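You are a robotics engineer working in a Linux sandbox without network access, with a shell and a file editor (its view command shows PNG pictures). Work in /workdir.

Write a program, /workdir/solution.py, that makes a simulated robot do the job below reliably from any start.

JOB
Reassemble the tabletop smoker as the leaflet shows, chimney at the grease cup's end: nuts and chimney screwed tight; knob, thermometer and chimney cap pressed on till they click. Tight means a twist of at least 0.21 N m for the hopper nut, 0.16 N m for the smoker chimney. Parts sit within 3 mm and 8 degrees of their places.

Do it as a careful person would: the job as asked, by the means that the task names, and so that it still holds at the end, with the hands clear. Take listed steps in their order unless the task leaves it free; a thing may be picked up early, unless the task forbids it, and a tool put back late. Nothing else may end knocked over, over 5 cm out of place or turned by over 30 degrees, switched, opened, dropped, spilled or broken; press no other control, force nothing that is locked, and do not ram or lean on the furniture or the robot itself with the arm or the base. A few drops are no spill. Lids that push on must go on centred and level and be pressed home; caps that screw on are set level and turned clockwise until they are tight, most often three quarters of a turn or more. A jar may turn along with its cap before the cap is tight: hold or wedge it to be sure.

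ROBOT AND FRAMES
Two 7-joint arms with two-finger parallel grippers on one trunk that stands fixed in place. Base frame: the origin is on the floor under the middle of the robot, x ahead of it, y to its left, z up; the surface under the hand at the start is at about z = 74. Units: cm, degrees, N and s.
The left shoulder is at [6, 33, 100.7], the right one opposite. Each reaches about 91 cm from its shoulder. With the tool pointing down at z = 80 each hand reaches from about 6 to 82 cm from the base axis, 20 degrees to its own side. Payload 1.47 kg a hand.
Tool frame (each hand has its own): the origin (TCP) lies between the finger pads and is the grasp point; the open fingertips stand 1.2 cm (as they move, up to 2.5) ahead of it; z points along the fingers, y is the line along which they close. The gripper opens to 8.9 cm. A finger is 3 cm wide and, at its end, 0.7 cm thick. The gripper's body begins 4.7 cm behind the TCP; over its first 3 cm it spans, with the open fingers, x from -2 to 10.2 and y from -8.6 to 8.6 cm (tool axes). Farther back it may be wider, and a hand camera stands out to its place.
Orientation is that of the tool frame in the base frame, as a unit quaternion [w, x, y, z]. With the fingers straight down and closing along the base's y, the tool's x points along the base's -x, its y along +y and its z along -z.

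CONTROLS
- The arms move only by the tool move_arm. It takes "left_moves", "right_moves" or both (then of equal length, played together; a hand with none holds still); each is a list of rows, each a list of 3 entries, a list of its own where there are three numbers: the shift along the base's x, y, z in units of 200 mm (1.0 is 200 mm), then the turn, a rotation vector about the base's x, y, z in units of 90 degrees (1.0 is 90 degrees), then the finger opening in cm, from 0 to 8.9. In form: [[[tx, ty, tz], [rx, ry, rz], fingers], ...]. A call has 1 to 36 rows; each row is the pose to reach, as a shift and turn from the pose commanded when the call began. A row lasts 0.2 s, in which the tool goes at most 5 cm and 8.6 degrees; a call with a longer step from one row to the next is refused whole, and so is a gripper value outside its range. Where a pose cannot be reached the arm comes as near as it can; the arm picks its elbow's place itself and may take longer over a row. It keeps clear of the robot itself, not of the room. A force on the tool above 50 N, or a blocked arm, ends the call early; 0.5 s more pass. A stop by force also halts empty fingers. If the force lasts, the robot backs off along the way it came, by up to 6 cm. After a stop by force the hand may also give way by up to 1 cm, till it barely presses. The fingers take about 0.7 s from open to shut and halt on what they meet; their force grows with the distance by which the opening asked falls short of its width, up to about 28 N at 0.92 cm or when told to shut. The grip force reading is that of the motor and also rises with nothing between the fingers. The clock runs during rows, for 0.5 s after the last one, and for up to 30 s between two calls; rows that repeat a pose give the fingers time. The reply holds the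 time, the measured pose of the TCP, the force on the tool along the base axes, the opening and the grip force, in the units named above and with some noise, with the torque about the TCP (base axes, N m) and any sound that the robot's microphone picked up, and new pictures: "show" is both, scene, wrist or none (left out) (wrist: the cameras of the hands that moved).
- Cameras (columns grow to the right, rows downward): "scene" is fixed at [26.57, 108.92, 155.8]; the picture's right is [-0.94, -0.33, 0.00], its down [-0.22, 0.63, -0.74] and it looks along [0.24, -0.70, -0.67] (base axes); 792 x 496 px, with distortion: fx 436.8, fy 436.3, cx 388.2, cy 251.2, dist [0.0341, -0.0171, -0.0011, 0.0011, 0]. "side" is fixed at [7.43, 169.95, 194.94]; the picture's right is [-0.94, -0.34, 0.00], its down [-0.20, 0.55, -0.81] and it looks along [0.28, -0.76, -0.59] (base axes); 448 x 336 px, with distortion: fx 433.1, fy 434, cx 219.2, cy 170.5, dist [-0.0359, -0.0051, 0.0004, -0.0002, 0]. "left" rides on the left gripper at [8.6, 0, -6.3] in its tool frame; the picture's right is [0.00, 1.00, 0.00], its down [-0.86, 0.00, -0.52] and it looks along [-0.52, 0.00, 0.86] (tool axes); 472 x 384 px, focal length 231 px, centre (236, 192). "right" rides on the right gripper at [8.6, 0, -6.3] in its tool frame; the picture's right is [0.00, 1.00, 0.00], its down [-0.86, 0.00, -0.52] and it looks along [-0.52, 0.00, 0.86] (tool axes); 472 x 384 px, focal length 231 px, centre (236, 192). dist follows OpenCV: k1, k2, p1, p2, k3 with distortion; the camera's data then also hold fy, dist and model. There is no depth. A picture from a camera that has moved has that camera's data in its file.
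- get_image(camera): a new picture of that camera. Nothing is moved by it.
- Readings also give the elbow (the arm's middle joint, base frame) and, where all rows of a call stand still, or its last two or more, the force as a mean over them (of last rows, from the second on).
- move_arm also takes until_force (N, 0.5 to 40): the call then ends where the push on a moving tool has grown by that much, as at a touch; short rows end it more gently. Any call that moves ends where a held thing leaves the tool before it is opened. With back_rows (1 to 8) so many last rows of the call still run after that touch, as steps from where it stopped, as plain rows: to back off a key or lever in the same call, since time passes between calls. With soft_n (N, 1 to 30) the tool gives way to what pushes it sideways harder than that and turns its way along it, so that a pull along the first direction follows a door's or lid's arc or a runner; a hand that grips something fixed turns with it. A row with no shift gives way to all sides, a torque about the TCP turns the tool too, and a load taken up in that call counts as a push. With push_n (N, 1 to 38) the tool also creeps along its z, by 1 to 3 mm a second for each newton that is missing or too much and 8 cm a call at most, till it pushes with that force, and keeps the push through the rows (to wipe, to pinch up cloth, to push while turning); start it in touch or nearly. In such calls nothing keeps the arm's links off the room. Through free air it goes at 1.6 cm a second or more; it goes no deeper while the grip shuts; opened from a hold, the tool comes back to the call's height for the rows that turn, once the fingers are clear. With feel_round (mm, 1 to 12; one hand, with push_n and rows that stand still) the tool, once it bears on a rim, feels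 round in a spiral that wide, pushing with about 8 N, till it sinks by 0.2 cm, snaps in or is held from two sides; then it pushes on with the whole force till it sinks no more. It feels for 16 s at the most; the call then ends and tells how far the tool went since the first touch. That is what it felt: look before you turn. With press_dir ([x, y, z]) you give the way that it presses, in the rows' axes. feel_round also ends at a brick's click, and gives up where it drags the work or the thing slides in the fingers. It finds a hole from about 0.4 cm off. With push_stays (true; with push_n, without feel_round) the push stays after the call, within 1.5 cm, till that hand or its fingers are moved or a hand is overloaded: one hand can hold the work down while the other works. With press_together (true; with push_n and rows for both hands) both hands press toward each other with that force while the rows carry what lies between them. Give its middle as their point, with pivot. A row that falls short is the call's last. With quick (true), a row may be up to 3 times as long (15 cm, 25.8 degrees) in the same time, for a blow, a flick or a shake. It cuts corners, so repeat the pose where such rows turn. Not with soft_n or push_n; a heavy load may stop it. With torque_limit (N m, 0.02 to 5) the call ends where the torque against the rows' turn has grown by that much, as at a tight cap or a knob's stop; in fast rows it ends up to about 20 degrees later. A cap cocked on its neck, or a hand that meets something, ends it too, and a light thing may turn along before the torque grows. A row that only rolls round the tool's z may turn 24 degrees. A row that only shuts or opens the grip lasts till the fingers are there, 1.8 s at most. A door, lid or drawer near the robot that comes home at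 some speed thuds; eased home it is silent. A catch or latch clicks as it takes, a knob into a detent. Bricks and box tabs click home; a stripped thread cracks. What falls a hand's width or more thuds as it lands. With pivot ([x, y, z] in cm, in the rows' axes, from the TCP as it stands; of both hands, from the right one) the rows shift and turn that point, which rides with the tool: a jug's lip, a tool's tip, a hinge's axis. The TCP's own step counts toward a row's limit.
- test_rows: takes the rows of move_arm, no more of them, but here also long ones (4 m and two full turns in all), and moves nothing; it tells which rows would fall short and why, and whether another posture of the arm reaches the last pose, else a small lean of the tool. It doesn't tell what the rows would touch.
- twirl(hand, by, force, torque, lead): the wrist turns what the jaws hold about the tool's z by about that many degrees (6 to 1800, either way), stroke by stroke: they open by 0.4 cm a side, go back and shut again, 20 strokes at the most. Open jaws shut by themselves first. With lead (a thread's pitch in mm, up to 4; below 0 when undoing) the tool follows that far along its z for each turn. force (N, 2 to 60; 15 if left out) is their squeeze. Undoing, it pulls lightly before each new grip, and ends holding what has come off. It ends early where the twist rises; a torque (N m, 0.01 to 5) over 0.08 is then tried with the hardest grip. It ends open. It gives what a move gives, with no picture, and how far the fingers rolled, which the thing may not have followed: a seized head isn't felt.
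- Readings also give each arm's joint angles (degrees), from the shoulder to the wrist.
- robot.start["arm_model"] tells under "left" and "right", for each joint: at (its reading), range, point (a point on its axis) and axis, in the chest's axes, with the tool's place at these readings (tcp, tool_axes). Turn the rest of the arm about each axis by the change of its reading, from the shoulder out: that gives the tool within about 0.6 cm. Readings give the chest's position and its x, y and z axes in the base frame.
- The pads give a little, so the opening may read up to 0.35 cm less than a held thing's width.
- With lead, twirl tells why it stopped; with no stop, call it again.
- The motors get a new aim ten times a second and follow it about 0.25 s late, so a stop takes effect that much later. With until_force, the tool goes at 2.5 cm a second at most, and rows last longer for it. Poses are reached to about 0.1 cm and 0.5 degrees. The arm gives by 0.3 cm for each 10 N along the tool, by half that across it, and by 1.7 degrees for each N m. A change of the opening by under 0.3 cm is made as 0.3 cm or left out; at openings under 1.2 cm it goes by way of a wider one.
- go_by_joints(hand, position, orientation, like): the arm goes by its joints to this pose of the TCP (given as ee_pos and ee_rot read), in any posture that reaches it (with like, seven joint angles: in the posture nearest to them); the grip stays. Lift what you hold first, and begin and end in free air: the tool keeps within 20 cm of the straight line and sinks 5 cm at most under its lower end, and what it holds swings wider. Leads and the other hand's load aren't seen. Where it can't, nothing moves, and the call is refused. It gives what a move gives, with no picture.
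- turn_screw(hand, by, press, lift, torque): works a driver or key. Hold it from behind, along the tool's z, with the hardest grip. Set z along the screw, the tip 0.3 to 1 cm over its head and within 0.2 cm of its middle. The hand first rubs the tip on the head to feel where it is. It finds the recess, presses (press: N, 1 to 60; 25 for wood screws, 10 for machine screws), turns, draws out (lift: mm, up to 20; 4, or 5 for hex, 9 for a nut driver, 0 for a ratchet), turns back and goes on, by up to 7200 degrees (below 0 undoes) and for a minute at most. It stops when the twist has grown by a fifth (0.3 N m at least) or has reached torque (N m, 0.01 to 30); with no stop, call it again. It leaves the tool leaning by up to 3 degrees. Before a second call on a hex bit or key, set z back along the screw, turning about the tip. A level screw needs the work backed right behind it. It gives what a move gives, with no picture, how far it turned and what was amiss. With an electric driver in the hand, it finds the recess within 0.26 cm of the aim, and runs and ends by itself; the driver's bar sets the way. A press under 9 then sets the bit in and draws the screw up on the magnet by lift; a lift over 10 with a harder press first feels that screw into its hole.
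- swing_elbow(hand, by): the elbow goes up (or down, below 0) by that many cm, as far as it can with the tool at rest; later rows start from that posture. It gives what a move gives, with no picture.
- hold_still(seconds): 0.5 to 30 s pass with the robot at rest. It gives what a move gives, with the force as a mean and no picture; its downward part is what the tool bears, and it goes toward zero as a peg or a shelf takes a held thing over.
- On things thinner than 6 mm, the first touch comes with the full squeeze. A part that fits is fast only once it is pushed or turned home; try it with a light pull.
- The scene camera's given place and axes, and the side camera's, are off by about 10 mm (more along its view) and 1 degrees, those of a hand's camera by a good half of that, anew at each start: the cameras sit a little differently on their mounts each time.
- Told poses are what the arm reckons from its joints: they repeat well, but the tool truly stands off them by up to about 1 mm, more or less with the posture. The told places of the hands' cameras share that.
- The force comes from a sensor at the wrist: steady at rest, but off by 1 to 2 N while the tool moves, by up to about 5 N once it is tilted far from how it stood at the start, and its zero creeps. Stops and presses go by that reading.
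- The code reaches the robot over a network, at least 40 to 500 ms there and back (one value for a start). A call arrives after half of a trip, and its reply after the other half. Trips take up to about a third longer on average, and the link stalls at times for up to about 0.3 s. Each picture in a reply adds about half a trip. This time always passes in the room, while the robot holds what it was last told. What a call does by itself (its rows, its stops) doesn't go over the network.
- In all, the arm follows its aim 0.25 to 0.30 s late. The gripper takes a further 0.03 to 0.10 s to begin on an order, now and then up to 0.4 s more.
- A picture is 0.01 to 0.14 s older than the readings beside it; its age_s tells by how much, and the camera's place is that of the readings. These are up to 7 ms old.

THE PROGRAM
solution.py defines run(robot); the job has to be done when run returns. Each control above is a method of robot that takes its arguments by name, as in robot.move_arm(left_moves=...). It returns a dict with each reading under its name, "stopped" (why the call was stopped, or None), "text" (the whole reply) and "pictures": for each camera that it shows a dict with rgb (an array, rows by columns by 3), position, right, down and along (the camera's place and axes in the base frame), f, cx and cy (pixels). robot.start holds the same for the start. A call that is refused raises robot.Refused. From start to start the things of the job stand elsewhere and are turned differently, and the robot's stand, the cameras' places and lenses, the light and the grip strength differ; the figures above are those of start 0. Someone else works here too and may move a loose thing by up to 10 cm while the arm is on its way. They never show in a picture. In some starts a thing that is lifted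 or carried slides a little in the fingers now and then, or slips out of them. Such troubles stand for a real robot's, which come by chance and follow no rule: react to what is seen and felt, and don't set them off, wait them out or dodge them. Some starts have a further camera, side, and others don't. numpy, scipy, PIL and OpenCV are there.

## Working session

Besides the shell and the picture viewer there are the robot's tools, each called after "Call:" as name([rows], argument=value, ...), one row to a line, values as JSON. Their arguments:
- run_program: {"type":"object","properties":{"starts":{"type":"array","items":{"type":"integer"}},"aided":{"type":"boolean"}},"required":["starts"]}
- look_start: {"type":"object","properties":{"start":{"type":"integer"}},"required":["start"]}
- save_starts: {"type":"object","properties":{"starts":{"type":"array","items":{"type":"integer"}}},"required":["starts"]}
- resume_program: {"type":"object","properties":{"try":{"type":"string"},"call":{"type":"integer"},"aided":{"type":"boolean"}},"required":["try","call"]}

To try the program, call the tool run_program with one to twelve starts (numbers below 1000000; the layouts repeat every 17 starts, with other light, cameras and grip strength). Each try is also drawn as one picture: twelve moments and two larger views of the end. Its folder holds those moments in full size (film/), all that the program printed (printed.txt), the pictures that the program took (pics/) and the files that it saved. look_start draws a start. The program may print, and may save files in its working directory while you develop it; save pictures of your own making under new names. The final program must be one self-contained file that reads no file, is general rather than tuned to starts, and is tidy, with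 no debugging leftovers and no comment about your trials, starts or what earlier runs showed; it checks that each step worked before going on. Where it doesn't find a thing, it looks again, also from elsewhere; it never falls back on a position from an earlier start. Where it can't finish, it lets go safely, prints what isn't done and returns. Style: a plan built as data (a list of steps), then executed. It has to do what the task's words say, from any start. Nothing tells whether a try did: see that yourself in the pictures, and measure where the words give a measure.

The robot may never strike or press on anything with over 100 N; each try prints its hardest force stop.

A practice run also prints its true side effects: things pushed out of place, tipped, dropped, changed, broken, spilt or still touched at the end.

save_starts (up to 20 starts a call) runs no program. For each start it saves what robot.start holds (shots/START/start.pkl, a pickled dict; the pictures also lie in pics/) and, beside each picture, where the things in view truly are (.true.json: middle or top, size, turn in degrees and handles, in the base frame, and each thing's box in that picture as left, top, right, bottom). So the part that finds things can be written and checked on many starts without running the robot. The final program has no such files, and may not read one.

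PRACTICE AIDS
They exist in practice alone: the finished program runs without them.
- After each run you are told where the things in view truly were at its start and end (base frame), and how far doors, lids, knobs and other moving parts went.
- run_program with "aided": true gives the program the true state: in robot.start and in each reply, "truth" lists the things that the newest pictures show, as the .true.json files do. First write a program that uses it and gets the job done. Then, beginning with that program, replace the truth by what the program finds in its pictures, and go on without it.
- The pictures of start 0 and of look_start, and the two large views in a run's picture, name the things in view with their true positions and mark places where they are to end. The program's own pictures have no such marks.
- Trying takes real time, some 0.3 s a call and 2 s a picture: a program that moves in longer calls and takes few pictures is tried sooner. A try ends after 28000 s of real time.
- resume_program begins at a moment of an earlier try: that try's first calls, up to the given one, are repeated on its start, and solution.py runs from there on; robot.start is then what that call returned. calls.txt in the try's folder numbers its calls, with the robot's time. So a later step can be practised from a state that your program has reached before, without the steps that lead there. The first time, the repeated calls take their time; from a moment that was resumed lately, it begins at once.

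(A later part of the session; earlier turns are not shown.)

```bash
cd /workdir && cat src/00_head.py src/30_arm.py && sed -n 1,400p src/60_plan.py
```

```text
"""Reassemble the tabletop smoker with two arms and their wrist cameras.

Lengths are in cm, angles in degrees, poses are 4 x 4 matrices in the base frame.
"""
import contextlib
import itertools
from collections import Counter, namedtuple

import cv2
import numpy as np
from scipy.optimize import least_squares
from scipy.spatial.transform import Rotation

UP = np.array([0.0, 0.0, 1.0])
TABLE = 74.0


class Trouble(Exception):
    """A step did not come out as it should."""


# ---------------------------------------------------------------- poses

def turn(vector):
    """Rotation matrix of a rotation vector."""
    return cv2.Rodrigues(np.radians(np.asarray(vector, float)))[0]


def turn_vector(matrix):
    return Rotation.from_matrix(matrix).as_rotvec(degrees=True)


def frame(position, axes=None):
    matrix = np.eye(4)
    matrix[:3, 3] = position
    if axes is not None:
        matrix[:3, :3] = axes
    return matrix


def at(x=0.0, y=0.0, z=0.0, yaw=0.0):
    return frame([x, y, z], turn([0, 0, yaw]))


def inverse(pose):
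    return frame(-pose[:3, :3].T @ pose[:3, 3], pose[:3, :3].T)


def carry(pose, points):
    return np.asarray(points, float) @ pose[:3, :3].T + pose[:3, 3]


def shifted(pose, shift):
    return frame(pose[:3, 3] + shift, pose[:3, :3])


def nudged(pose, change):
    """The pose shifted by change[:3] and turned about its origin by change[3:]."""
    return frame(pose[:3, 3] + change[:3], turn(change[3:]) @ pose[:3, :3])


def turned_about(pose, point, angle):
    """The pose turned about the upright line through a point."""
    return at(*point, yaw=angle) @ at(*-point) @ pose


def turn_between(first, second):
    return turn_vector(second[:3, :3] @ first[:3, :3].T)


def close_to(first, second, distance, angle):
    return length(first[:3, 3] - second[:3, 3]) < distance and length(turn_between(first, second)) < angle


def bearing(vectors):
    return np.degrees(np.arctan2(vectors[..., 1], vectors[..., 0]))


def yaw_of(pose):
    return bearing(pose[:3, 0])


def tilt_of(pose):
    return float(np.degrees(np.arccos(np.clip(pose[2, 2], -1, 1))))


def heading(angle):
    return np.array([np.cos(np.radians(angle)), np.sin(np.radians(angle)), 0.0])


def wrap(angle, period=360.0):
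    return (angle + period / 2) % period - period / 2


def length(vector):
    return float(np.linalg.norm(vector))


def ramp(values, low, high):
    return np.clip((values - low) / (high - low), 0, 1)


def unit(vectors):
    return vectors / (np.linalg.norm(vectors, axis=-1, keepdims=True) + 1e-12)




# ---------------------------------------------------------------- arms

FINGERS_DOWN = np.diag([-1.0, 1.0, -1.0])
CAMERA = frame([8.6, 0, -6.3], np.array([[0, 1, 0], [-0.855, 0, -0.5185], [-0.5185, 0, 0.855]]).T)
CAMERA_PITCH = 31.2
WIDE = 8.9
WRIST_BACK, WRIST_ASIDE = 24.7, 7.6
UPPER_ARM, FOREARM = 29.7, 35.2
NEAREST, FARTHEST, NEAREST_TIP = 19.0, 64.3, 15.0


def tool_axes(roll, tilt=0.0):
    """The camera side faces away from the bearing `roll`; with a tilt the fingers point toward that bearing."""
    return turn([0, 0, roll]) @ turn([0, -tilt, 0]) @ FINGERS_DOWN


def roll_of(tools):
    """A tool's orientation is this roll about the vertical, followed by a lean."""
    across, along = tools[..., :3, 0], tools[..., :3, 2]
    return bearing(-across - along * across[..., 2:] / (1.000001 - along[..., 2:]))


def lean_of(tool):
    axis = np.cross(-UP, tool[:3, 2])
    return unit(axis) * np.degrees(np.arctan2(length(axis), -tool[2, 2]))


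class Arm:
    """One arm: knows what it reaches and turns lists of poses into rows."""

    def __init__(self, robot, side):
        self.robot, self.side = robot, side
        self.sign = 1 if side == "left" else -1
        self.shoulder = np.array(robot.start["chest position"]) + robot.start["arm_model"][side]["point"][0]
        self.opening, self.load, self.parked, self.clicked = WIDE, None, False, False
        self.mount, self.wood, self.misses = np.eye(4), None, []
        self.read(robot.start)

    def read(self, reply):
        def reading(name):
            return np.array(reply[f"{self.side}_{name}"], float)

        self.reply = reply
        self.pose = frame(reading("ee_pos"), Rotation.from_quat(np.roll(reading("ee_rot"), -1)).as_matrix())
        self.aim = self.pose
        self.gap, self.joints, self.elbow = float(reading("opening")), reading("joint angles"), reading("elbow")
        self.force = reading("mean force" if f"{self.side}_mean force" in reply else "wrist_force")
        self.torque = reading("wrist_torque")
        self.clicked |= "snap" in reply["text"] or "click" in reply["text"]
        near = self.middle_roll(self.pose) + self.sign * self.joints[6]
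        self.roll = near + wrap(roll_of(self.pose) - near)
        self.tangled = np.abs(self.joints[[2, 4]]).max() > 110

    def middle_roll(self, tools):
        """The roll at which the last joint is in the middle of its range; the elbow swings out across the chest."""
        azimuth = bearing(tools[..., :3, 3] - self.shoulder)
        return azimuth + 180 + self.sign * 45 * ramp(-self.sign * azimuth, 35, 65)

    def roll_for(self, tool):
        middle = self.middle_roll(tool)
        return middle + wrap(roll_of(tool) - middle)

    def wrist(self, tools):
        return tools[..., :3, 3] - WRIST_BACK * tools[..., :3, 2]

    def spans(self, tools):
        """How far the arm is stretched at these poses, and the level distance of the wrist from the shoulder."""
        along, wrist = tools[..., :3, 2], self.wrist(tools) - self.shoulder
        inward = unit(along * (wrist * along).sum(-1, keepdims=True) - wrist)
        return np.linalg.norm(wrist + WRIST_ASIDE * inward, axis=-1), np.linalg.norm(wrist[..., :2], axis=-1)

    def forearm(self, tools):
        """Points along the forearm at these poses, with the elbow a little lower than the arm holds it."""
        stretch, share = self.spans(tools)[0][:, None, None], np.linspace(0, 0.6, 14)[:, None]
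        bend = np.sqrt(np.maximum(UPPER_ARM ** 2 - ((UPPER_ARM ** 2 - FOREARM ** 2 + stretch ** 2) / (2 * stretch)) ** 2, 0))
        return self.wrist(tools)[:, None] * (1 - share) + self.shoulder * share + 0.75 * bend * ramp(share, 0.15, 0.6) * UP

    def strain(self, tools):
        """How awkward these poses are for the arm, more so near those that it has missed; infinite if out of reach."""
        (stretch, near), wrist = self.spans(tools), self.wrist(tools)
        twist = np.abs(wrap(roll_of(tools) - self.middle_roll(tools)))
        across = ramp(-self.sign * bearing(tools[..., :3, 3] - self.shoulder), 45, 70)
        cost = 2 * ramp(stretch, 58, FARTHEST) + 2 * ramp(near, 25, NEAREST) + 4 * across
        cost += (twist / 120) ** 4 + twist / 400 + 3 * ramp(twist, 148, 158)
        cost += sum(8 * ramp(np.linalg.norm(wrist - self.wrist(miss), axis=-1), 18, 8) for miss in self.misses)
        off_trunk = np.linalg.norm(wrist[..., :2], axis=-1) > 15
        off_other = np.linalg.norm(wrist - self.shoulder * [1, -1, 1], axis=-1) > 28
        off_own = np.linalg.norm(tools[..., :2, 3] - self.shoulder[:2], axis=-1) > NEAREST_TIP
        within = (stretch < FARTHEST) & (near > NEAREST) & (twist < 168) & (tools[..., 2, 2] < -0.4)
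        return np.where(within & off_trunk & off_other & off_own, cost, np.inf)

    def within_reach(self, tool):
        """The pose, moved toward or away from the shoulder as far as the arm needs it."""
        tip = (tool[:3, 3] - self.shoulder) * [1, 1, 0]
        tool = shifted(tool, unit(tip) * max(NEAREST_TIP - length(tip), 0))
        outward = heading(bearing(self.wrist(tool) - self.shoulder))
        for _ in range(4):
            stretch, near = self.spans(tool)
            tool = shifted(tool, outward * (max(NEAREST - near, 0) - max(stretch - FARTHEST, 0)))
        return tool

    def between(self, poses, step, angle):
        """Closely spaced (pose, unwrapped roll) pairs from the commanded pose through the given ones."""
        last, last_roll, path = self.aim, self.roll + wrap(roll_of(self.aim) - self.roll), []
        for pose in poses:
            lean0, lean1, change = lean_of(last), lean_of(pose), wrap(roll_of(pose) - last_roll)
            roll = last_roll + change if abs(change) < 25 else self.roll_for(pose)
            swing = np.hypot(length(lean1 - lean0), roll - last_roll)
            count = int(max(1, np.ceil(length(pose[:3, 3] - last[:3, 3]) / step), np.ceil(swing / angle)))
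            for t in np.arange(1, count + 1) / count:
                now = last_roll + t * (roll - last_roll)
                axes = turn(lean0 + t * (lean1 - lean0)) @ tool_axes(now)
                path.append((frame(last[:3, 3] + t * (pose[:3, 3] - last[:3, 3]), axes), now))
            last, last_roll = pose, roll
        return path

    def play(self, rows, **options):
        """One call with a row for each (pose, opening); tells whether the hand got to the last one."""
        moves = [[((pose[:3, 3] - self.aim[:3, 3]) / 20).tolist(), (turn_between(self.aim, pose) / 90).tolist(),
                  float(np.clip(opening, 0, WIDE))] for pose, opening in rows]
        self.parked, self.opening, last = False, moves[-1][2], rows[-1][0]
        self.read(self.robot.move_arm(**{self.side + "_moves": moves}, **options))
        arrived = not self.reply["stopped"] and close_to(self.pose, last, 1.2, 6)
        if arrived and not options.keys() & {"push_n", "show"}:
            self.aim = last
        elif "row's line" in self.reply["text"]:
            self.aim = shifted(last, (self.pose[2, 3] - last[2, 3]) * UP)
        return arrived

    def move(self, poses, opening=None, closing=None, step=4.5, angle=7.5, rest=0, **options):
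        """Go through the poses; tells whether the hand got to the last one. `closing` sets the fingers there."""
        path = self.between(poses, step, angle)
        rows = [(*place, self.opening if opening is None else opening) for place in path + path[-1:] * rest]
        if closing is not None:
            rows.append((*path[-1], closing))
        while rows:
            count = max(1, sum(np.cumprod([abs(roll - self.roll) < 175 for _, roll, _ in rows[:36]])))
            now, rows = rows[:count], rows[count:]
            if not self.play([(pose, fingers) for pose, _, fingers in now], **options):
                return False
        return True

    def stay(self, rows, opening=None, **options):
        return self.move([self.aim], opening, rest=rows - 1, **options)

    def rise(self, height, **options):
        return self.move([shifted(self.aim, height * UP)], **options)

    def raise_elbow(self):
        """Bring an elbow that has swung aside back over the line from the shoulder to the wrist."""
        if abs((self.elbow - self.shoulder) @ heading(bearing(self.wrist(self.pose) - self.shoulder) + 90)) > 9:
            self.read(self.robot.swing_elbow(hand=self.side, by=25))

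    def straighten(self):
        """Take the plainest posture for the present pose."""
        azimuth, twist = bearing(self.wrist(self.pose) - self.shoulder), self.roll_for(self.pose) - self.middle_roll(self.pose)
        like = [-self.sign * azimuth, 0, 0, self.joints[3], 0, 60, self.sign * twist]
        with contextlib.suppress(self.robot.Refused):
            self.read(self.robot.go_by_joints(hand=self.side, position=self.reply[self.side + "_ee_pos"],
                                              orientation=self.reply[self.side + "_ee_rot"], like=list(map(float, like))))


# ---------------------------------------------------------------- room to move

def box_points(low, high, spacing):
    """A grid of points on the faces of a box."""
    lines = [np.linspace(a, b, 1 + int(np.ceil((b - a) / spacing))) for a, b in zip(low, high)]
    points = np.stack(np.meshgrid(*lines), -1).reshape(-1, 3)
    return points[((points == low) | (points == high)).any(1)]


def sleeve_points(first, second, spacing):
    """Points on the skin between two rings."""
    steps = np.r_[0, np.cumsum(np.linalg.norm(np.roll(first, -1, 0) - first, axis=1))]
    marks = np.arange(0, steps[-1], spacing)
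    ends = [np.stack([np.interp(marks, steps[:-1], values, period=steps[-1]) for values in ring.T], 1) for ring in (first, second)]
    return np.linspace(*ends, 1 + int(np.ceil(length(first[0] - second[0]) / spacing))).reshape(-1, 3)


def finger_points(gap):
    """Points on the outside of the fingers and their links, in the tool's frame."""
    tip, side = fingertip(gap), gap / 2
    knuckle = [0, 3.5, -9.1] + 5.6 * turn([-28 - np.degrees(np.arcsin((side - 0.894) / 5.5)), 0, 0]) @ UP
    half = np.concatenate([
        box_points((-1.5, side + 0.4, tip - 2), (1.5, side + 0.7, tip), 0.75),
        box_points((-1.6, side + 0.4, tip - 3.9), (1.6, side + 1.1, tip - 2), 1.1),
        np.linspace(*[box_points((-1.6, y, z), (1.6, y, z), 1.6) for y, z in ((side + 1.6, tip - 4), knuckle[1:])], 10).reshape(-1, 3)])
    return np.r_[half, half * [1, -1, 1]].astype(np.float32)


# Points on the gripper's body, the plug at its back, the camera and the wrist.
BODY = np.concatenate([
    box_points((-1.6, -4.5, -4.7), (2.4, 4.5, -4.7), 1.4),
    sleeve_points(outline(-4.7, 5.2, 10.8, 1.5) + [0.45, 0, 0], outline(-10, 6.7, 10.7, 2.2) + [0.2, 0, 0], 1.2),
    sleeve_points(outline(-11, 6.9, 10.5, 2.5) + [0.15, 0, 0], outline(-15, 7.6, 9.4, 3.7), 1.4),
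    sleeve_points(outline(-16.5, 7.8, 10.6, 3.8), outline(-23, 8.4, 10.6, 4.1), 2.2),
    box_points((-5.6, -1.8, -11.8), (-3.3, 1.8, -9.2), 1.3),
    box_points((-5.6, -1.8, -8.1), (-3.3, 1.8, -8.1), 0.4),
    np.linspace([3.9, 0, -11.4], [8, 0, -8.9], 12),
    carry(CAMERA, box_points((-1.4, -1.5, -3.2), (1.4, 1.5, -0.5), 1.0))]).astype(np.float32)
JITTER = [frame(radius * heading(137.5 * k)) for k, radius in enumerate(np.linspace(0.05, 0.4, 16))]


def hand_points(gap):
    return np.r_[finger_points(gap), BODY]


def withdrawn(tools):
    """The poses moved up, square to the line along which the fingers close, till the pads are off the part."""
    result, closing = tools.copy(), tools[..., :3, 1]
    result[..., :3, 3] += 2.5 * unit(UP - closing * closing[..., 2:])
    return result


def effort(arm, tools, width, slack, rise, relief, own=None):
    """How hard it is to come down from `rise` to each pose, with the fingers wider by `slack`, and to close them to
    `width`; `own` is the relief of the part to be gripped."""
    tilts = np.degrees(np.arccos(np.clip(-tools[..., 2, 2], -1, 1)))
    cost = np.maximum(arm.strain(tools), arm.strain(tools + frame(rise * UP) - np.eye(4)))
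    cost += tilts / 20 + 0.25 * (tilts > 6) + 0.3 * arm.parked
    within, tip = np.isfinite(cost), fingertip(width)
    tools = tools[within]
    pad, points = box_points((-1.5, width / 2 + 0.1, tip), (1.5, width / 2 + 0.6, tip), 0.5), hand_points(width + slack)
    rear = points[:, 2] < tip - 4
    fingers = relief.depths(tools, np.r_[points[~rear], pad, pad * [1, -1, 1]].astype(np.float32))
    body = relief.depths(tools, points[rear])
< truncated lines 335-426 >
...   tools.append(inverse(rest) @ at(x, yaw=yaw) @ leaning @ tool)
            costs.append(cost + tilt_cost * np.hypot(pitch, lean))
    return Pinch(width, carry(inverse(rest), [x, 0, (low + high) / 2]), np.array(tools), np.array(costs))


GRIPS = {
    "knob": [pinch(2.95, 0.35, 1.8)],
    "fan": [pinch(2.0, 3.2, 5.6, ALONG_Y), pinch(5.55, 3.2, 5.6, ALONG_X, cost=1.5)],
    "motor": [pinch(4.0, 2.15, 4.3, ALONG_X), pinch(3.8, 2.3, 4.5, ALONG_Y, cost=0.5)],
    "auger": [pinch(2.48, low, 1.25, ALONG_Y, x, cost=abs(x) / 3 + low + 0.7) for x in (0, -1.1, 1.1, -2.2, 2.2) for low in (-0.7, -0.3)],
    "hopper": [pinch(0.28, 6.7, 9.1, ALONG_X, x) for x in (5.35, -5.35)],
    "nut": [pinch(2.9, 0.3, 1.45)],
    "guard": [pinch(0.39, 0.65, 2.4, ALONG_X), pinch(3.2, 0.65, 2.4, ALONG_Y, cost=2)],
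    "cover": [pinch(2.33, 1.15, 2.9)],
    "cup": [pinch(4.35, 3.0, 4.8)],
    "pot": [pinch(5.58, 1.6, 3.6)],
    "plate": [pinch(1.0, 2.3, 3.9)],
    "baffle": [pinch(0.39, 5.1, 6.25, ALONG_Y), pinch(4.0, 5.1, 6.25, ALONG_X, cost=2)],
    "pan": [pinch(0.39, 0.55, 1.8, ALONG_Y), pinch(6.0, 0.55, 1.8, ALONG_X, cost=2)],
    "grate": [pinch(0.39, 0.7, 2.4, ALONG_X), pinch(3.4, 0.7, 2.4, ALONG_Y, cost=2)],
    "hood": [pinch(1.36, 8.4, 10.66, ALONG_Y, leans=PITCHES, tilt_cost=0.18)],
    "thermometer": [pinch(4.2, 2.7, 3.7)],
    "chimney": [pinch(3.6, 4.0, 6.5)],
    "cap": [pinch(1.97, 1.3, 2.36)],
}
# The flanks by which a fallen part can be held at any angle: their distance, the stretch of height that they span,
# the ways of closing on them, half their breadth, and how far they lie off the part's middle.
Flanks = namedtuple("Flanks", "width low high yaws breadth aside", defaults=(ALL_ROUND, 0.0, (0, 0)))
FLANKS = {
    "knob": [Flanks(2.95, 0.1, 1.5)],
    "fan": [Flanks(5.55, 0.6, 5.0, ALONG_X, 0.8)],
    "motor": [Flanks(4.62, 0.1, 1.7, ALONG_X, 2.0), Flanks(5.02, 0.1, 1.7, ALONG_Y, 1.8)],
    "nut": [Flanks(2.9, 0.4, 1.4)],
    "guard": [Flanks(7.45, 0.0, 0.3, ALONG_Y, 1.2)],
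    "cup": [Flanks(4.35, 0.5, 4.5)],
    "pot": [Flanks(5.58, 0.3, 3.4)],
    "plate": [Flanks(4.86, 0.0, 0.32)],
    "baffle": [Flanks(4.0, 5.1, 6.2, ALONG_X, 0.1)] + [Flanks(0.2, 0.4, 4.0, ALONG_Y, 5.5, (0, k * 4.86)) for k in SIGNS],
    "hopper": [Flanks(0.28, 7.3, 9.0, yaws, 2.5, k * np.array(aside)) for yaws, aside in ((ALONG_X, (5.35, 0)), (ALONG_Y, (0, 4.35))) for k in SIGNS],
    "thermometer": [Flanks(4.2, 2.8, 3.6), Flanks(0.5, 0.1, 2.3)],
    "chimney": [Flanks(3.6, 1.0, 6.3)],
    "cap": [Flanks(5.22, 0.0, 0.12), Flanks(1.97, 1.4, 2.3)],
}


def swivel(flanks, pose, step):
    """Tool poses, every `step` degrees about the closing axis, that come from above to the flanks of a part."""
    width, low, high, yaws, breadth, aside = flanks
    centre = np.array([*aside, (low + high) / 2])
    turns = np.array([at(*centre, yaw) for yaw in (range(0, 360, 2 * step) if yaws is ALL_ROUND else yaws)])
    marks = np.mgrid[-breadth:breadth + 0.01:0.2, 0:1, low:high + 0.01:0.1].reshape(3, -1).T - centre * UP
    tips = np.array([[x, 0, z] for x in np.arange(-2.3, 2.4, 0.575) for z in np.r_[-4:-1.5, -1.2:1.3:0.4, 0.2]])
    shifts = np.array([frame(tip - fingertip(width) * UP) for tip in tips])
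    tools, costs = [], []
    for pitch in range(-180, 180, step):
        spots = marks @ tool_axes(0, pitch) - tips[:, None]
        held = ((np.abs(spots[..., 0]) < 1.35) & (spots[..., 2] < -0.2) & (spots[..., 2] > -3.4)).sum(1)
        share = np.minimum(held / min(len(marks), 20 + 50 * breadth), 1)
        firsts, firm = turns @ frame([0, 0, 0], tool_axes(0, pitch)), share > 0.4
        firsts = firsts[((pose @ firsts)[:, 2, 2] < -0.4) & (np.abs((pose @ firsts)[:, 2, 1]) < 0.33)]
        tools.append((firsts[:, None] @ shifts[firm]).reshape(-1, 4, 4))
        costs.append(np.tile(4 * (1 - share[firm]) + np.linalg.norm(tips[firm], axis=1) / 4, len(firsts)))
    return Pinch(width, centre, np.concatenate(tools), np.concatenate(costs))


class Router:
    """Chooses the arm and the grip for a part, and a place on the table to change them."""

    def __init__(self, scene, arms, thing):
        self.scene, self.arms, self.thing = scene, arms, thing
        self.relief, self.lying = Relief(scene.blockers(thing)), tilt_of(thing.plain_pose) > 70
        self.hands, self.slacks, self.taking = [], [], []
        if thing.holder:
            self.add(thing.holder, thing.pinch._replace(tools=thing.grip[None], costs=np.zeros(1)), [0.0], [OPEN_BY])
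        else:
            self.own = Relief([(thing.solid, thing.pose)])
        for arm, grips in itertools.product(arms, GRIPS[thing.kind]):
            self.add(arm, grips, *self.reaching(arm, grips))
        for step, count, needed in ((10, np.inf, self.lying), (2, 60, True)):
            if needed and not thing.holder and (min(self.taking) > 8 or step == 10):
                for arm, flanks in itertools.product(arms, FLANKS.get(thing.kind, [])):
                    grips = swivel(flanks, thing.plain_pose, step)
                    costs, slacks = self.reaching(arm, grips)
                    best = np.argsort(costs + grips.costs)[:min(count, np.isfinite(costs).sum())]
                    self.add(arm, grips._replace(tools=grips.tools[best], costs=grips.costs[best]), costs[best], slacks[best])
        self.taking = np.array(self.taking)
        self.columns = [(arm, grips, tool) for arm, grips in self.hands for tool in grips.tools]
        self.costs = np.concatenate([grips.costs for _, grips in self.hands])

    def add(self, arm, grips, costs, slacks):
        """Each arm and grip is a column, with the cost of getting the part into the hand that way."""
        self.hands.append((arm, grips))
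        self.taking += list(costs)
        self.slacks += list(slacks)

    def reaching(self, arm, grips):
        """What it costs to take the part with each of these grips, and how much wider the fingers open for it."""
        if self.thing.holder:
            return np.full(len(grips.tools), np.inf), np.full(len(grips.tools), OPEN_BY)
        tools = self.thing.plain_pose @ grips.tools
        wide, narrow = (effort(arm, tools, grips.width, slack, 1, self.relief, self.own) for slack in (OPEN_BY, LET_GO_BY))
        costs = np.minimum(wide, narrow + 2) * (1 + min(len(self.thing.shunned), 2))
        for failed in self.thing.shunned:
            costs += 4 * ramp(np.linalg.norm((grips.tools - failed)[:, :3] * [3, 3, 3, 1], axis=(1, 2)), 3, 0)
        return costs, np.where(wide < narrow + 2, OPEN_BY, LET_GO_BY)

    def efforts(self, poses, slack, rise):
        """One row for each pose of the part, one column for each arm and grip."""
        return np.concatenate([effort(arm, np.array(poses)[:, None] @ grips.tools, grips.width, slack, rise, self.relief)
                               for arm, grips in self.hands], 1)

    def cheapest(self, costs, goals):
        row, column = np.unravel_index(costs.argmin(), costs.shape)
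        return self.move(costs[row, column], column, goals[row])

    def move(self, cost, column, goal):
        arm, grips, tool = self.columns[column]
        return Move(cost, arm, grips, tool, grips.width + self.slacks[column], goal)

    def room(self, level):
        """For each cell the distance to the table's edge, or to anything that stands above this level."""
        free = (self.relief.maps[Relief.EXACT] <= level).reshape(self.relief.size).astype(np.uint8)
        corners = (self.scene.table - WORKSPACE[0]) / Relief.CELL
        free &= cv2.fillPoly(np.zeros_like(free), [corners[:, ::-1].astype(np.int32)], 1)
        return cv2.distanceTransform(free, cv2.DIST_L2, 5) * Relief.CELL

    def spots(self, rest):
        """Free places on the table for the part, in this way of resting."""
        room = self.room(TABLE)[::8, ::8] - np.linalg.norm(carry(rest, self.thing.solid.vertices)[:, :2], axis=1).max()
        cells = np.argwhere(room > min(1.5, room.max() - 0.1))
        places = WORKSPACE[0] + 8 * Relief.CELL * cells
        reach = np.array([np.linalg.norm(places - arm.shoulder[:2], axis=1) for arm in self.arms])
        order = np.argsort(np.abs(reach - 48).min(0) / 4 + reach.max(0) / 6 - np.minimum(room[tuple(cells.T)], 7))
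        chosen = []
        for place in places[order]:
            if len(chosen) < 14 and all(length(place - other) > 7 for other in chosen):
                chosen.append(place)
        return np.array([at(*place, self.scene.level, yaw) @ rest for place in chosen
                         for yaw in range(0, 360, 20 if self.thing.kind != "hood" else 30)])

    def distances(self, spots):
        return np.linalg.norm(spots[:, :2, 3] - self.thing.pose[:2, 3], axis=1) / 40

    def righting(self):
        """The move that puts a fallen part on a free spot: upright, or else on its side, or else as it is."""
        solid, taking, options = self.thing.solid, self.taking + self.costs, []
        pitches = np.arange(-60, 61, 10)
        puts = np.array([frame([0, 0, 0], tool_axes(0, pitch)) for pitch in pitches])
        columns = np.flatnonzero(np.isfinite(taking))
        if not len(columns):
            return Move(np.inf, *[None] * 5)
        poses = puts[:, None] @ np.linalg.inv([self.columns[k][2] for k in columns])
        lowest = np.array([(some[:, 2, :3] @ solid.vertices.T).min(1) + some[:, 2, 3] for some in poses])
        room = np.array([(puts[:, 2, :3] @ hand_points(grips.width).T).min(1) for _, grips in self.hands])
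        room = np.repeat(room, [len(grips.tools) for _, grips in self.hands], 0)[columns].T - lowest
        tilts = np.degrees(np.arccos(np.clip(poses[..., 2, 2], -1, 1)))
        steady = tilts < 0.75 * tipping_angle(solid)
        side = min([89] + [tilt_of(rest) + 8 for rest, _ in FALLEN.get(self.thing.kind, [])])
        halfway = np.minimum(12 + np.abs(tilts - side) / 2 + 99 * (tilts > side + 16), 30 + np.abs(tilts - tilt_of(self.thing.pose)))
        costs = taking[columns] + np.where(steady, 2 * (tilts > 3) + tilts / 10, halfway)
        costs += np.where(room > -0.6, 2 * ramp(room, 0.6, 0.2) + 8 * ramp(room, 0.2, -0.6) + np.abs(pitches[:, None]) / 20, np.inf)
        for k, n in zip(*np.unravel_index(np.argsort(costs, None)[:12], costs.shape)):
            arm, grips, tool = self.columns[columns[n]]
            rest = resting(solid, at(yaw=180 - bearing(poses[k, n, :3, 2])) @ poses[k, n])
            spots = self.spots(shifted(rest, max(0.25 - room[k, n], 0) * UP))
            total = costs[k, n] + self.distances(spots) + effort(arm, spots @ tool, grips.width, OPEN_BY, HOVER, self.relief)
            if not steady[k, n]:
                again = np.array([frame(spot[:3, 3] * [1, 1, 0] + (TABLE + 4) * UP, tool_axes(bearing(spot[:3, 2]), -50)) for spot in spots])
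                total += np.min([effort(other, again, grips.width, OPEN_BY, HOVER, self.relief) for other in self.arms], 0)
            options.append(self.move(total.min(), columns[n], spots[total.argmin()]))
        return min(options, key=score_of)

    def aside(self):
        """The move that puts the part on a free spot within easy reach."""
        if self.lying:
            return self.righting()
        spots = self.spots(RESTS[self.thing.kind][0][0])
        return self.cheapest(self.taking + self.efforts(spots, OPEN_BY, HOVER), spots)

    def route(self, goals, rise):
        """The move to one of the goals, or else to a spot on the table from which they are reached."""
        if self.lying:
            return self.righting()
        taking, putting = self.taking, self.efforts(goals, LET_GO_BY, rise) + self.costs
        move = self.cheapest(taking + putting, goals)
        if move.cost > 6:
            spots = self.spots(RESTS[self.thing.kind][0][0])
            there = self.efforts(spots, OPEN_BY, HOVER)
            onward = (there + putting.min(0)).min(1)
            move = min(move, self.cheapest(taking + there + (onward + self.distances(spots) + 4)[:, None], spots), key=score_of)
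        return min(move, self.righting(), key=score_of) if move.cost > 14 and tilt_of(self.thing.plain_pose) > 20 else move

    def sweep(self):
        """The cost, the arm, the first pose and the shift of shut fingertips that push the part out of a tight place."""
        thing, options = self.thing, [(np.inf, None, None, None)]
        blades = pinch(0, 0.4, 1.2, ALONG_X + ALONG_Y, leans=(0, 18, -18)).tools
        points, floor = carry(thing.pose, thing.solid.dust[::7]), carry(thing.pose, thing.solid.vertices)[:, 2].min()
        room = self.room(floor + 0.8).ravel()
        for arm, yaw, far, behind in itertools.product(self.arms, range(0, 360, 15), (5, 10), (2.1, 3.5)):
            way = heading(yaw)
            rooms = room[self.relief.cells(points + np.linspace(0, far, 11)[:, None, None] * way)]
            if (rooms == 0).mean(1).max() <= (rooms[0] == 0).mean() + 0.01 and rooms[-1].min() > rooms[0].min() + 1:
                tools = at(*(thing.middle + way * (((points - thing.middle) @ way).min() - behind))[:2], floor, yaw) @ blades
                shifts = [share * (far + behind - 1) * way for share in (0.33, 0.67, 1)]
                costs = np.max([effort(arm, tools, 0, 0, HOVER, self.relief, self.own)]
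                               + [effort(arm, frame(shift) @ tools, 0, 0, HOVER, self.relief) for shift in shifts], 0)
                options.append((costs.min() + far / 5 - 1.5 * min(rooms[-1].min(), 6), arm, tools[costs.argmin()], shifts[-1]))
        return min(options, key=score_of)

    def poke(self):
        """The arm and the pose in which shut fingertips touch the middle of the part's top."""
        top = self.thing.solid.vertices[:, 2].max()
        tools = self.thing.plain_pose @ pinch(0, top, top + 0.15).tools
        costs = np.array([effort(arm, tools, 0, 0, HOVER, self.relief) for arm in self.arms])
        if np.isinf(costs.min()):
            raise Trouble(f"no arm can press on the {self.thing.kind}")
        k, n = np.unravel_index(costs.argmin(), costs.shape)
        return self.arms[k], tools[n]

    def stroke(self):
        """The arm, the pose from which it turns the part clockwise, and the angle for which it has room."""
        grips, options = GRIPS[self.thing.kind][0], []
        turns = np.array([at(*self.thing.pose[:3, 3], yaw=-angle) for angle in range(0, 360, 10)])
        tools = turns[:, None] @ grips.tools[::len(ALL_ROUND)]
        for arm in self.arms:
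            worst = costs = effort(arm, tools, grips.width, LET_GO_BY, 3, self.relief)
            for count in range(1, 19):
                worst = np.maximum(worst, np.roll(costs, -count, 0))
                if count > 3:
                    best = np.unravel_index(worst.argmin(), worst.shape)
                    options.append((worst[best] + 40 / (count - 1), arm, tools[best], 10 * (count - 1)))
        cost, *choice = min(options, key=score_of)
        if np.isinf(cost):
            raise Trouble(f"no arm can turn the {self.thing.kind}")
        return choice
```

```bash
cd /workdir && cat src/20_models.py && grep -n "def best_views" -A16 src/40_see.py
```

```text
# ---------------------------------------------------------------- the smoker and its parts
# The smoker's frame lies on the table under the middle of the firebox, x toward the deck.
# A part's frame lies under the middle of its foot.

WOOD, STEEL, DARK, RED, YELLOW, BLUE, WHITE = range(7)
SIGNS = (1, -1)
ON_SIDE = frame([0, 0, 0], turn([0, 90, 0]))


def smoker_base():
    skins = fence(DARK, 26.62, 18.62, 0.36, 2.28, 13.44, 1.17) + block(DARK, 26.5, 18.5, 2.3, 2.9, radius=1.17)
    for k in SIGNS:
        skins += block(STEEL, 24.7, 0.75, 11.3, 11.6, at(0, k * 8.575))
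        skins += block(STEEL, 1.1, 12, 9.2, 9.5, at(k * 12.4))
        skins += block(STEEL, 13.14, 0.34, 2.9, 3.6, at(0, k * 5.4))
        skins += block(DARK, 18.4, 7.67, 2.3, 6.85, at(22.55, k * 6.89))
        skins += lathe(STEEL, [(0.68, 6.85), (0.68, 13.9), (0.4, 13.9), (0.4, 16), (0.25, 16.2), (0, 16.2)],
                       at(19.5, k * 9.2), 16)
        skins += block(STEEL, 0.6, 1.55, 4, 5.4, at(19.5 + k * 4.5))
        for j in SIGNS:
            skins += block(STEEL, 0.34, 1.4, 2.9, 3.6, at(j * 6.4, k * 4.54))
            skins += block(STEEL, 0.6, 0.45, 4, 6.65, at(19.5 + k * 4.5, j))
    skins += block(DARK, 1.09, 6.1, 2.3, 6.85, at(13.9)) + block(DARK, 7.19, 6.1, 2.3, 6.85, at(28.15))
    skins += block(DARK, 10.1, 6.1, 2.3, 4, at(19.5))
    skins += lathe(DARK, [(3.15, 2.9), (3.15, 3.5), (2.9, 3.5), (2.9, 2.9)]) + block(DARK, 9.7, 2.05, 2.9, 3.3, at(8.15))
    skins += fence(STEEL, 5.45, 5.85, 0.25, 6.85, 7.95, 0.5, at(28.3))
    skins += fence(STEEL, 6.42, 2.8, 0.25, 6.85, 8.17, 0.5, at(28.3, 8.2))
    skins += rod(STEEL, 0.27, 6.85, 8.05, at(28.3, -7.3))
    return skins + lathe(DARK, [(0, 2.37), (2.7, 2.37), (2.7, 4.55), (2.4, 4.55), (2.4, 2.7), (0, 2.7)], at(-16.8))


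def beaker(radius, height, wall):
    inner = radius - wall
    return lathe(STEEL, [(0, 0), (radius - 0.15, 0), (radius, 0.15), (radius, height), (inner, height), (inner, wall), (0, wall)])


def grille(colour, width, depth, high, rim, bar, pitch, fin):
    skins = fence(colour, width, depth, rim, 0, high, 0.68) + block(colour, bar, fin, high, 2.4)
    return skins + sum((block(colour, bar, depth - 2 * rim, 0, high, at(k * pitch)) for k in range(-3, 4)), [])


def auger():
    section = [(0.28, 0.11), (1.24, 0.11), (1.24, -0.11), (0.28, -0.11)]
    flight = [[r * heading(z * 200) + (z + dz) * UP for r, dz in section] for z in np.linspace(-3.65, 3.65, 57)]
    return rod(STEEL, 0.32, -4.93, 4.93, ON_SIDE) + loft(STEEL, flight, ON_SIDE)


def hopper():
    skins = loft(RED, [outline(0, 7.7, 6.0, 0.7), outline(0, 8.3, 6.6, 1), outline(4.05, 11.02, 9, 1.9),
                       outline(9, 11.02, 9, 1.9), outline(9, 10.38, 8.4, 1.6), outline(6.07, 10.38, 8.4, 1.6),
                       outline(6.07, 9.14, 7.25, 0.96), outline(4.05, 9.14, 7.25, 0.96)])
    for k in SIGNS:
        skins += block(RED, 3.18, 6.3, 6.57, 7.04, at(0, k * 7.65))
        skins += lathe(RED, [(0.5, 7.04), (0.49, 7.06), (0.48, 7.04)], at(0, k * 9.2), 16)
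    return skins


def hood():
    skins = loft(RED, capped([outline(0.5, 26.56, 18.56), outline(3.48, 26.56, 18.56), outline(6.68, 26.56, 11.63)]))
    skins += lathe(STEEL, [(2.28, 6.68), (2.28, 7.95), (1.85, 7.95), (1.85, 6.68)], at(9.2, -1.2))
    skins += lathe(STEEL, [(0.92, 6.68), (0.92, 7.08), (0.28, 7.08), (0.28, 6.68)], at(-8.8, 1.2))
    arch = [(3.5, 6.68), (3.5, 9), (3.2, 9.7), (2.5, 10)]
    return skins + pipe(DARK, 0.66, [(-x, z) for x, z in arch] + arch[::-1])


def hand(gap, margin=0.0):
    """The fingers and the front of the gripper's body, in the tool's frame."""
    tip = fingertip(gap) + margin
    skins = block(DARK, 7, 15, -8, -5.4 + margin, at(-0.7))
    for k in SIGNS:
        def section(z, width, inner, outer):
            return outline(z, width + 2 * margin, outer - inner + 2 * margin) + [0, k * (gap + inner + outer) / 2, 0]
        skins += loft(DARK, capped([section(tip - 3.9 - margin, 3.2, 0, 1.1), section(tip, 3.1, 0, 0.7)]))
        skins += loft(DARK, capped([section(tip - 7.5, 3, 0.5, 4.1), section(tip - 4.9, 3, 0.4, 3.6),
                                    section(tip - 3.9 - margin, 3, 0.3, 2.2)]))
    return skins


def fingertip(gap):
    """How far the fingertips stand ahead of the TCP."""
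    return np.sqrt(5.5 ** 2 - (gap / 2 - 0.894) ** 2) - 3.004


SHAPES = {
    "smoker": smoker_base(),
    "cradle": block(BLUE, 10.4, 3.2, 0, 0.4) + block(BLUE, 14.8, 2.2, 0, 0.25)
    + sum((block(BLUE, 0.5, 1.8, 0.4, 1.6, at(k * 4.4)) for k in SIGNS), [])
    + sum((block(BLUE, 0.5, 0.4, 1.6, 2.4, at(k * 4.4, j * 0.7)) for k in SIGNS for j in SIGNS), []),
    "leaflet": block(STEEL, 18.5, 42, 0, 0.3, at(9.25))
    + block(STEEL, 35, 42, -0.2, 0, frame(0.3 * UP, turn([0, -60, 0])) @ at(17.5)),
    "stand": block(BLUE, 6, 4.4, 0, 2.6) + block(BLUE, 10.4, 2.2, 0, 0.25),
    "knob": lathe(STEEL, [(0, 1.1), (0.33, 1.1), (0.33, 0), (1.48, 0), (1.48, 1.5), (1.29, 1.75), (0, 1.75)]),
    "fan": cushion(DARK, 5.55, 1.96, 0, 5.55, 0.15) + rod(STEEL, 0.95, -1, 1, at(z=2.78, yaw=90) @ ON_SIDE),
    "motor": block(STEEL, 4.62, 5.02, 0, 1.76) + block(DARK, 3.95, 2.32, 1.76, 4.35)
    + cushion(YELLOW, 2.18, 3.75, 2.2, 4.52, 0.3),
    "auger": auger(),
    "hopper": hopper(),
    "nut": lathe(YELLOW, [(0.43, 0), (1, 0), (1, 0.36), (1.46, 0.36), (1.46, 1.41), (0.43, 1.41), (0.43, 0)]),
    "guard": grille(STEEL, 9.46, 7.45, 0.3, 0.52, 0.35, 1.18, 3.2),
    "cover": block(RED, 11.2, 9.2, 0.5, 0.69, radius=1.96)
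    + lathe(DARK, [(0.52, 0.69), (0.52, 1.78), (1.19, 1.78), (1.19, 2.78), (0, 2.78)]),
    "cup": beaker(2.2, 4.76, 0.2),
    "pot": beaker(2.8, 3.6, 0.2),
    "plate": lathe(DARK, [(0, 0), (2.43, 0), (2.43, 0.32), (0.5, 0.32), (0.5, 3.9), (0, 3.9)]),
    "baffle": block(STEEL, 11.94, 9.92, 4.66, 4.83) + block(STEEL, 3.96, 0.23, 4.83, 6.17)
    + sum((block(STEEL, 11.94, 0.2, 0, 4.66, at(0, k * 4.86)) for k in SIGNS), []),
    "pan": loft(STEEL, capped([outline(z, 25.27, 15.6, 0.82) for z in (0, 0.88)] + [outline(z, 24.73, 15.06, 0.55) for z in (0.88, 0.32)]))
    + block(STEEL, 5.94, 0.25, 0.32, 1.76),
    "grate": grille(DARK, 12.6, 17.5, 0.45, 0.55, 0.4, 1.57, 3.4),
    "hood": hood(),
    "thermometer": lathe(STEEL, [(0, 0), (0.23, 0), (0.23, 2.45), (0.75, 2.45), (0.75, 2.8), (2.0, 2.8), (2.1, 3.6), (1.92, 3.88)])
    + lathe(WHITE, [(2.1, 3.59), (1.92, 3.88), (0, 3.88)]),
    "chimney": lathe(STEEL, [(1.5, 0), (1.8, 0), (1.8, 6.55), (1.5, 6.55), (1.5, 0)])
    + lathe(STEEL, [(0, 6.5), (0.6, 6.5), (0.6, 7.2), (0.29, 7.2), (0.29, 8.46), (0, 8.46)], sides=16),
    "cap": lathe(DARK, [(0, 0), (2.61, 0), (2.61, 0.12), (1, 1.2), (1, 2.36), (0, 2.36)]),
}
SOLIDS = {kind: Solid(skins) for kind, skins in SHAPES.items()}
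# What to look for in a plan of the table. Of the auger often just the shaft stands out.
PATTERNS = {kind: [solid] for kind, solid in SOLIDS.items()}
PATTERNS["auger"].append(Solid(SHAPES["auger"][:1]))


def resting(solid, pose):
    """The pose, shifted so that the solid's middle is over the origin and its lowest point at height 0."""
    return shifted(pose, -np.r_[carry(pose, solid.middle)[:2], carry(pose, solid.vertices)[:, 2].min()])


def toppled(kind, angle, yaw=0):
    """A part tipped over by this angle, and the 360 degrees after which it looks the same."""
    return resting(SOLIDS[kind], frame([0, 0, 0], turn([0, angle, 0])) @ at(yaw=yaw)), 360


def tipping_angle(solid):
    """Let go at a smaller tilt than this, a solid falls back on its foot."""
    heights = solid.vertices[:, 2] - solid.vertices[:, 2].min()
    return np.degrees(np.arctan2(np.abs(solid.vertices[heights < 0.05, :2]).max(0).min(), solid.probes[:, 2].mean()))


# How each thing may rest on the table, and after how many degrees of yaw it looks the same (0: always).
UPRIGHT = np.eye(4)
ROUND = ("knob", "nut", "cup", "pot", "plate", "thermometer", "chimney", "cap")
RESTS = {kind: [(UPRIGHT, 0 if kind in ROUND else 180)] for kind in SHAPES}
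RESTS.update({kind: [(UPRIGHT, 360)] for kind in ("smoker", "hood")})
RESTS["leaflet"] = [(at(yaw=-40), 80)]
RESTS["chimney"].append(toppled("chimney", 90))
RESTS["auger"] = [(at(z=height), 180) for height in (1.3, 1.65, 2.0)]
# Further ways in which a part may lie after a fall.
FALLEN = {kind: [toppled(kind, 90)] for kind in ("cup", "pot", "knob", "nut")}
FALLEN.update({
    "thermometer": [toppled("thermometer", 57), (toppled("thermometer", 180)[0], 0)],
    "cap": [toppled("cap", 126), (toppled("cap", 180)[0], 0)],
    "plate": [toppled("plate", 118)],
    "fan": [toppled("fan", 90, 90)],
    "motor": [toppled("motor", 97), toppled("motor", 104, 90), toppled("motor", 180)],
    "guard": [toppled("guard", 155)],
    "baffle": [toppled("baffle", 90), toppled("baffle", 90, 90)],
    "hopper": [toppled("hopper", 41, 90), toppled("hopper", 90)]})
# Turns after which a part looks much the same.
ALIKE = {kind: frame(height * UP, turn([0, 180, 0]))
         for kind, height in (("chimney", 6.55), ("cup", 4.76), ("pot", 3.6), ("knob", 1.75), ("nut", 1.41))}
ALIKE.update(hood=at(yaw=180), auger=frame([0, 0, 0], turn([180, 0, 0])))
361:def best_views(views, solid, pose, count, blockers=(), least=0.4):
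362-    """The pictures that show most of a solid, from near by and from above."""
363-    points = carry(pose, solid.probes)
364-    worth = [view.shows(points, blockers).mean() * (view.eye[2] - pose[2, 3]) / length(view.eye - pose[:3, 3]) ** 2
365-             for view in views]
366-    return [views[k] for k in np.argsort(worth)[::-1][:count] if worth[k] > least * max(worth)]
367-
368-
369-def camera_rates(view, pose, rates):
370-    """From the pixels per shift and turn of a solid: those per shift and turn of the camera, in its own axes."""
371-    turning = rates[:, 3:] + np.radians(np.cross(pose[:3, 3] - view.eye, rates[:, :3]))
372-    return -np.c_[rates[:, :3] @ view.pose[:3, :3], turning @ view.pose[:3, :3]]
```

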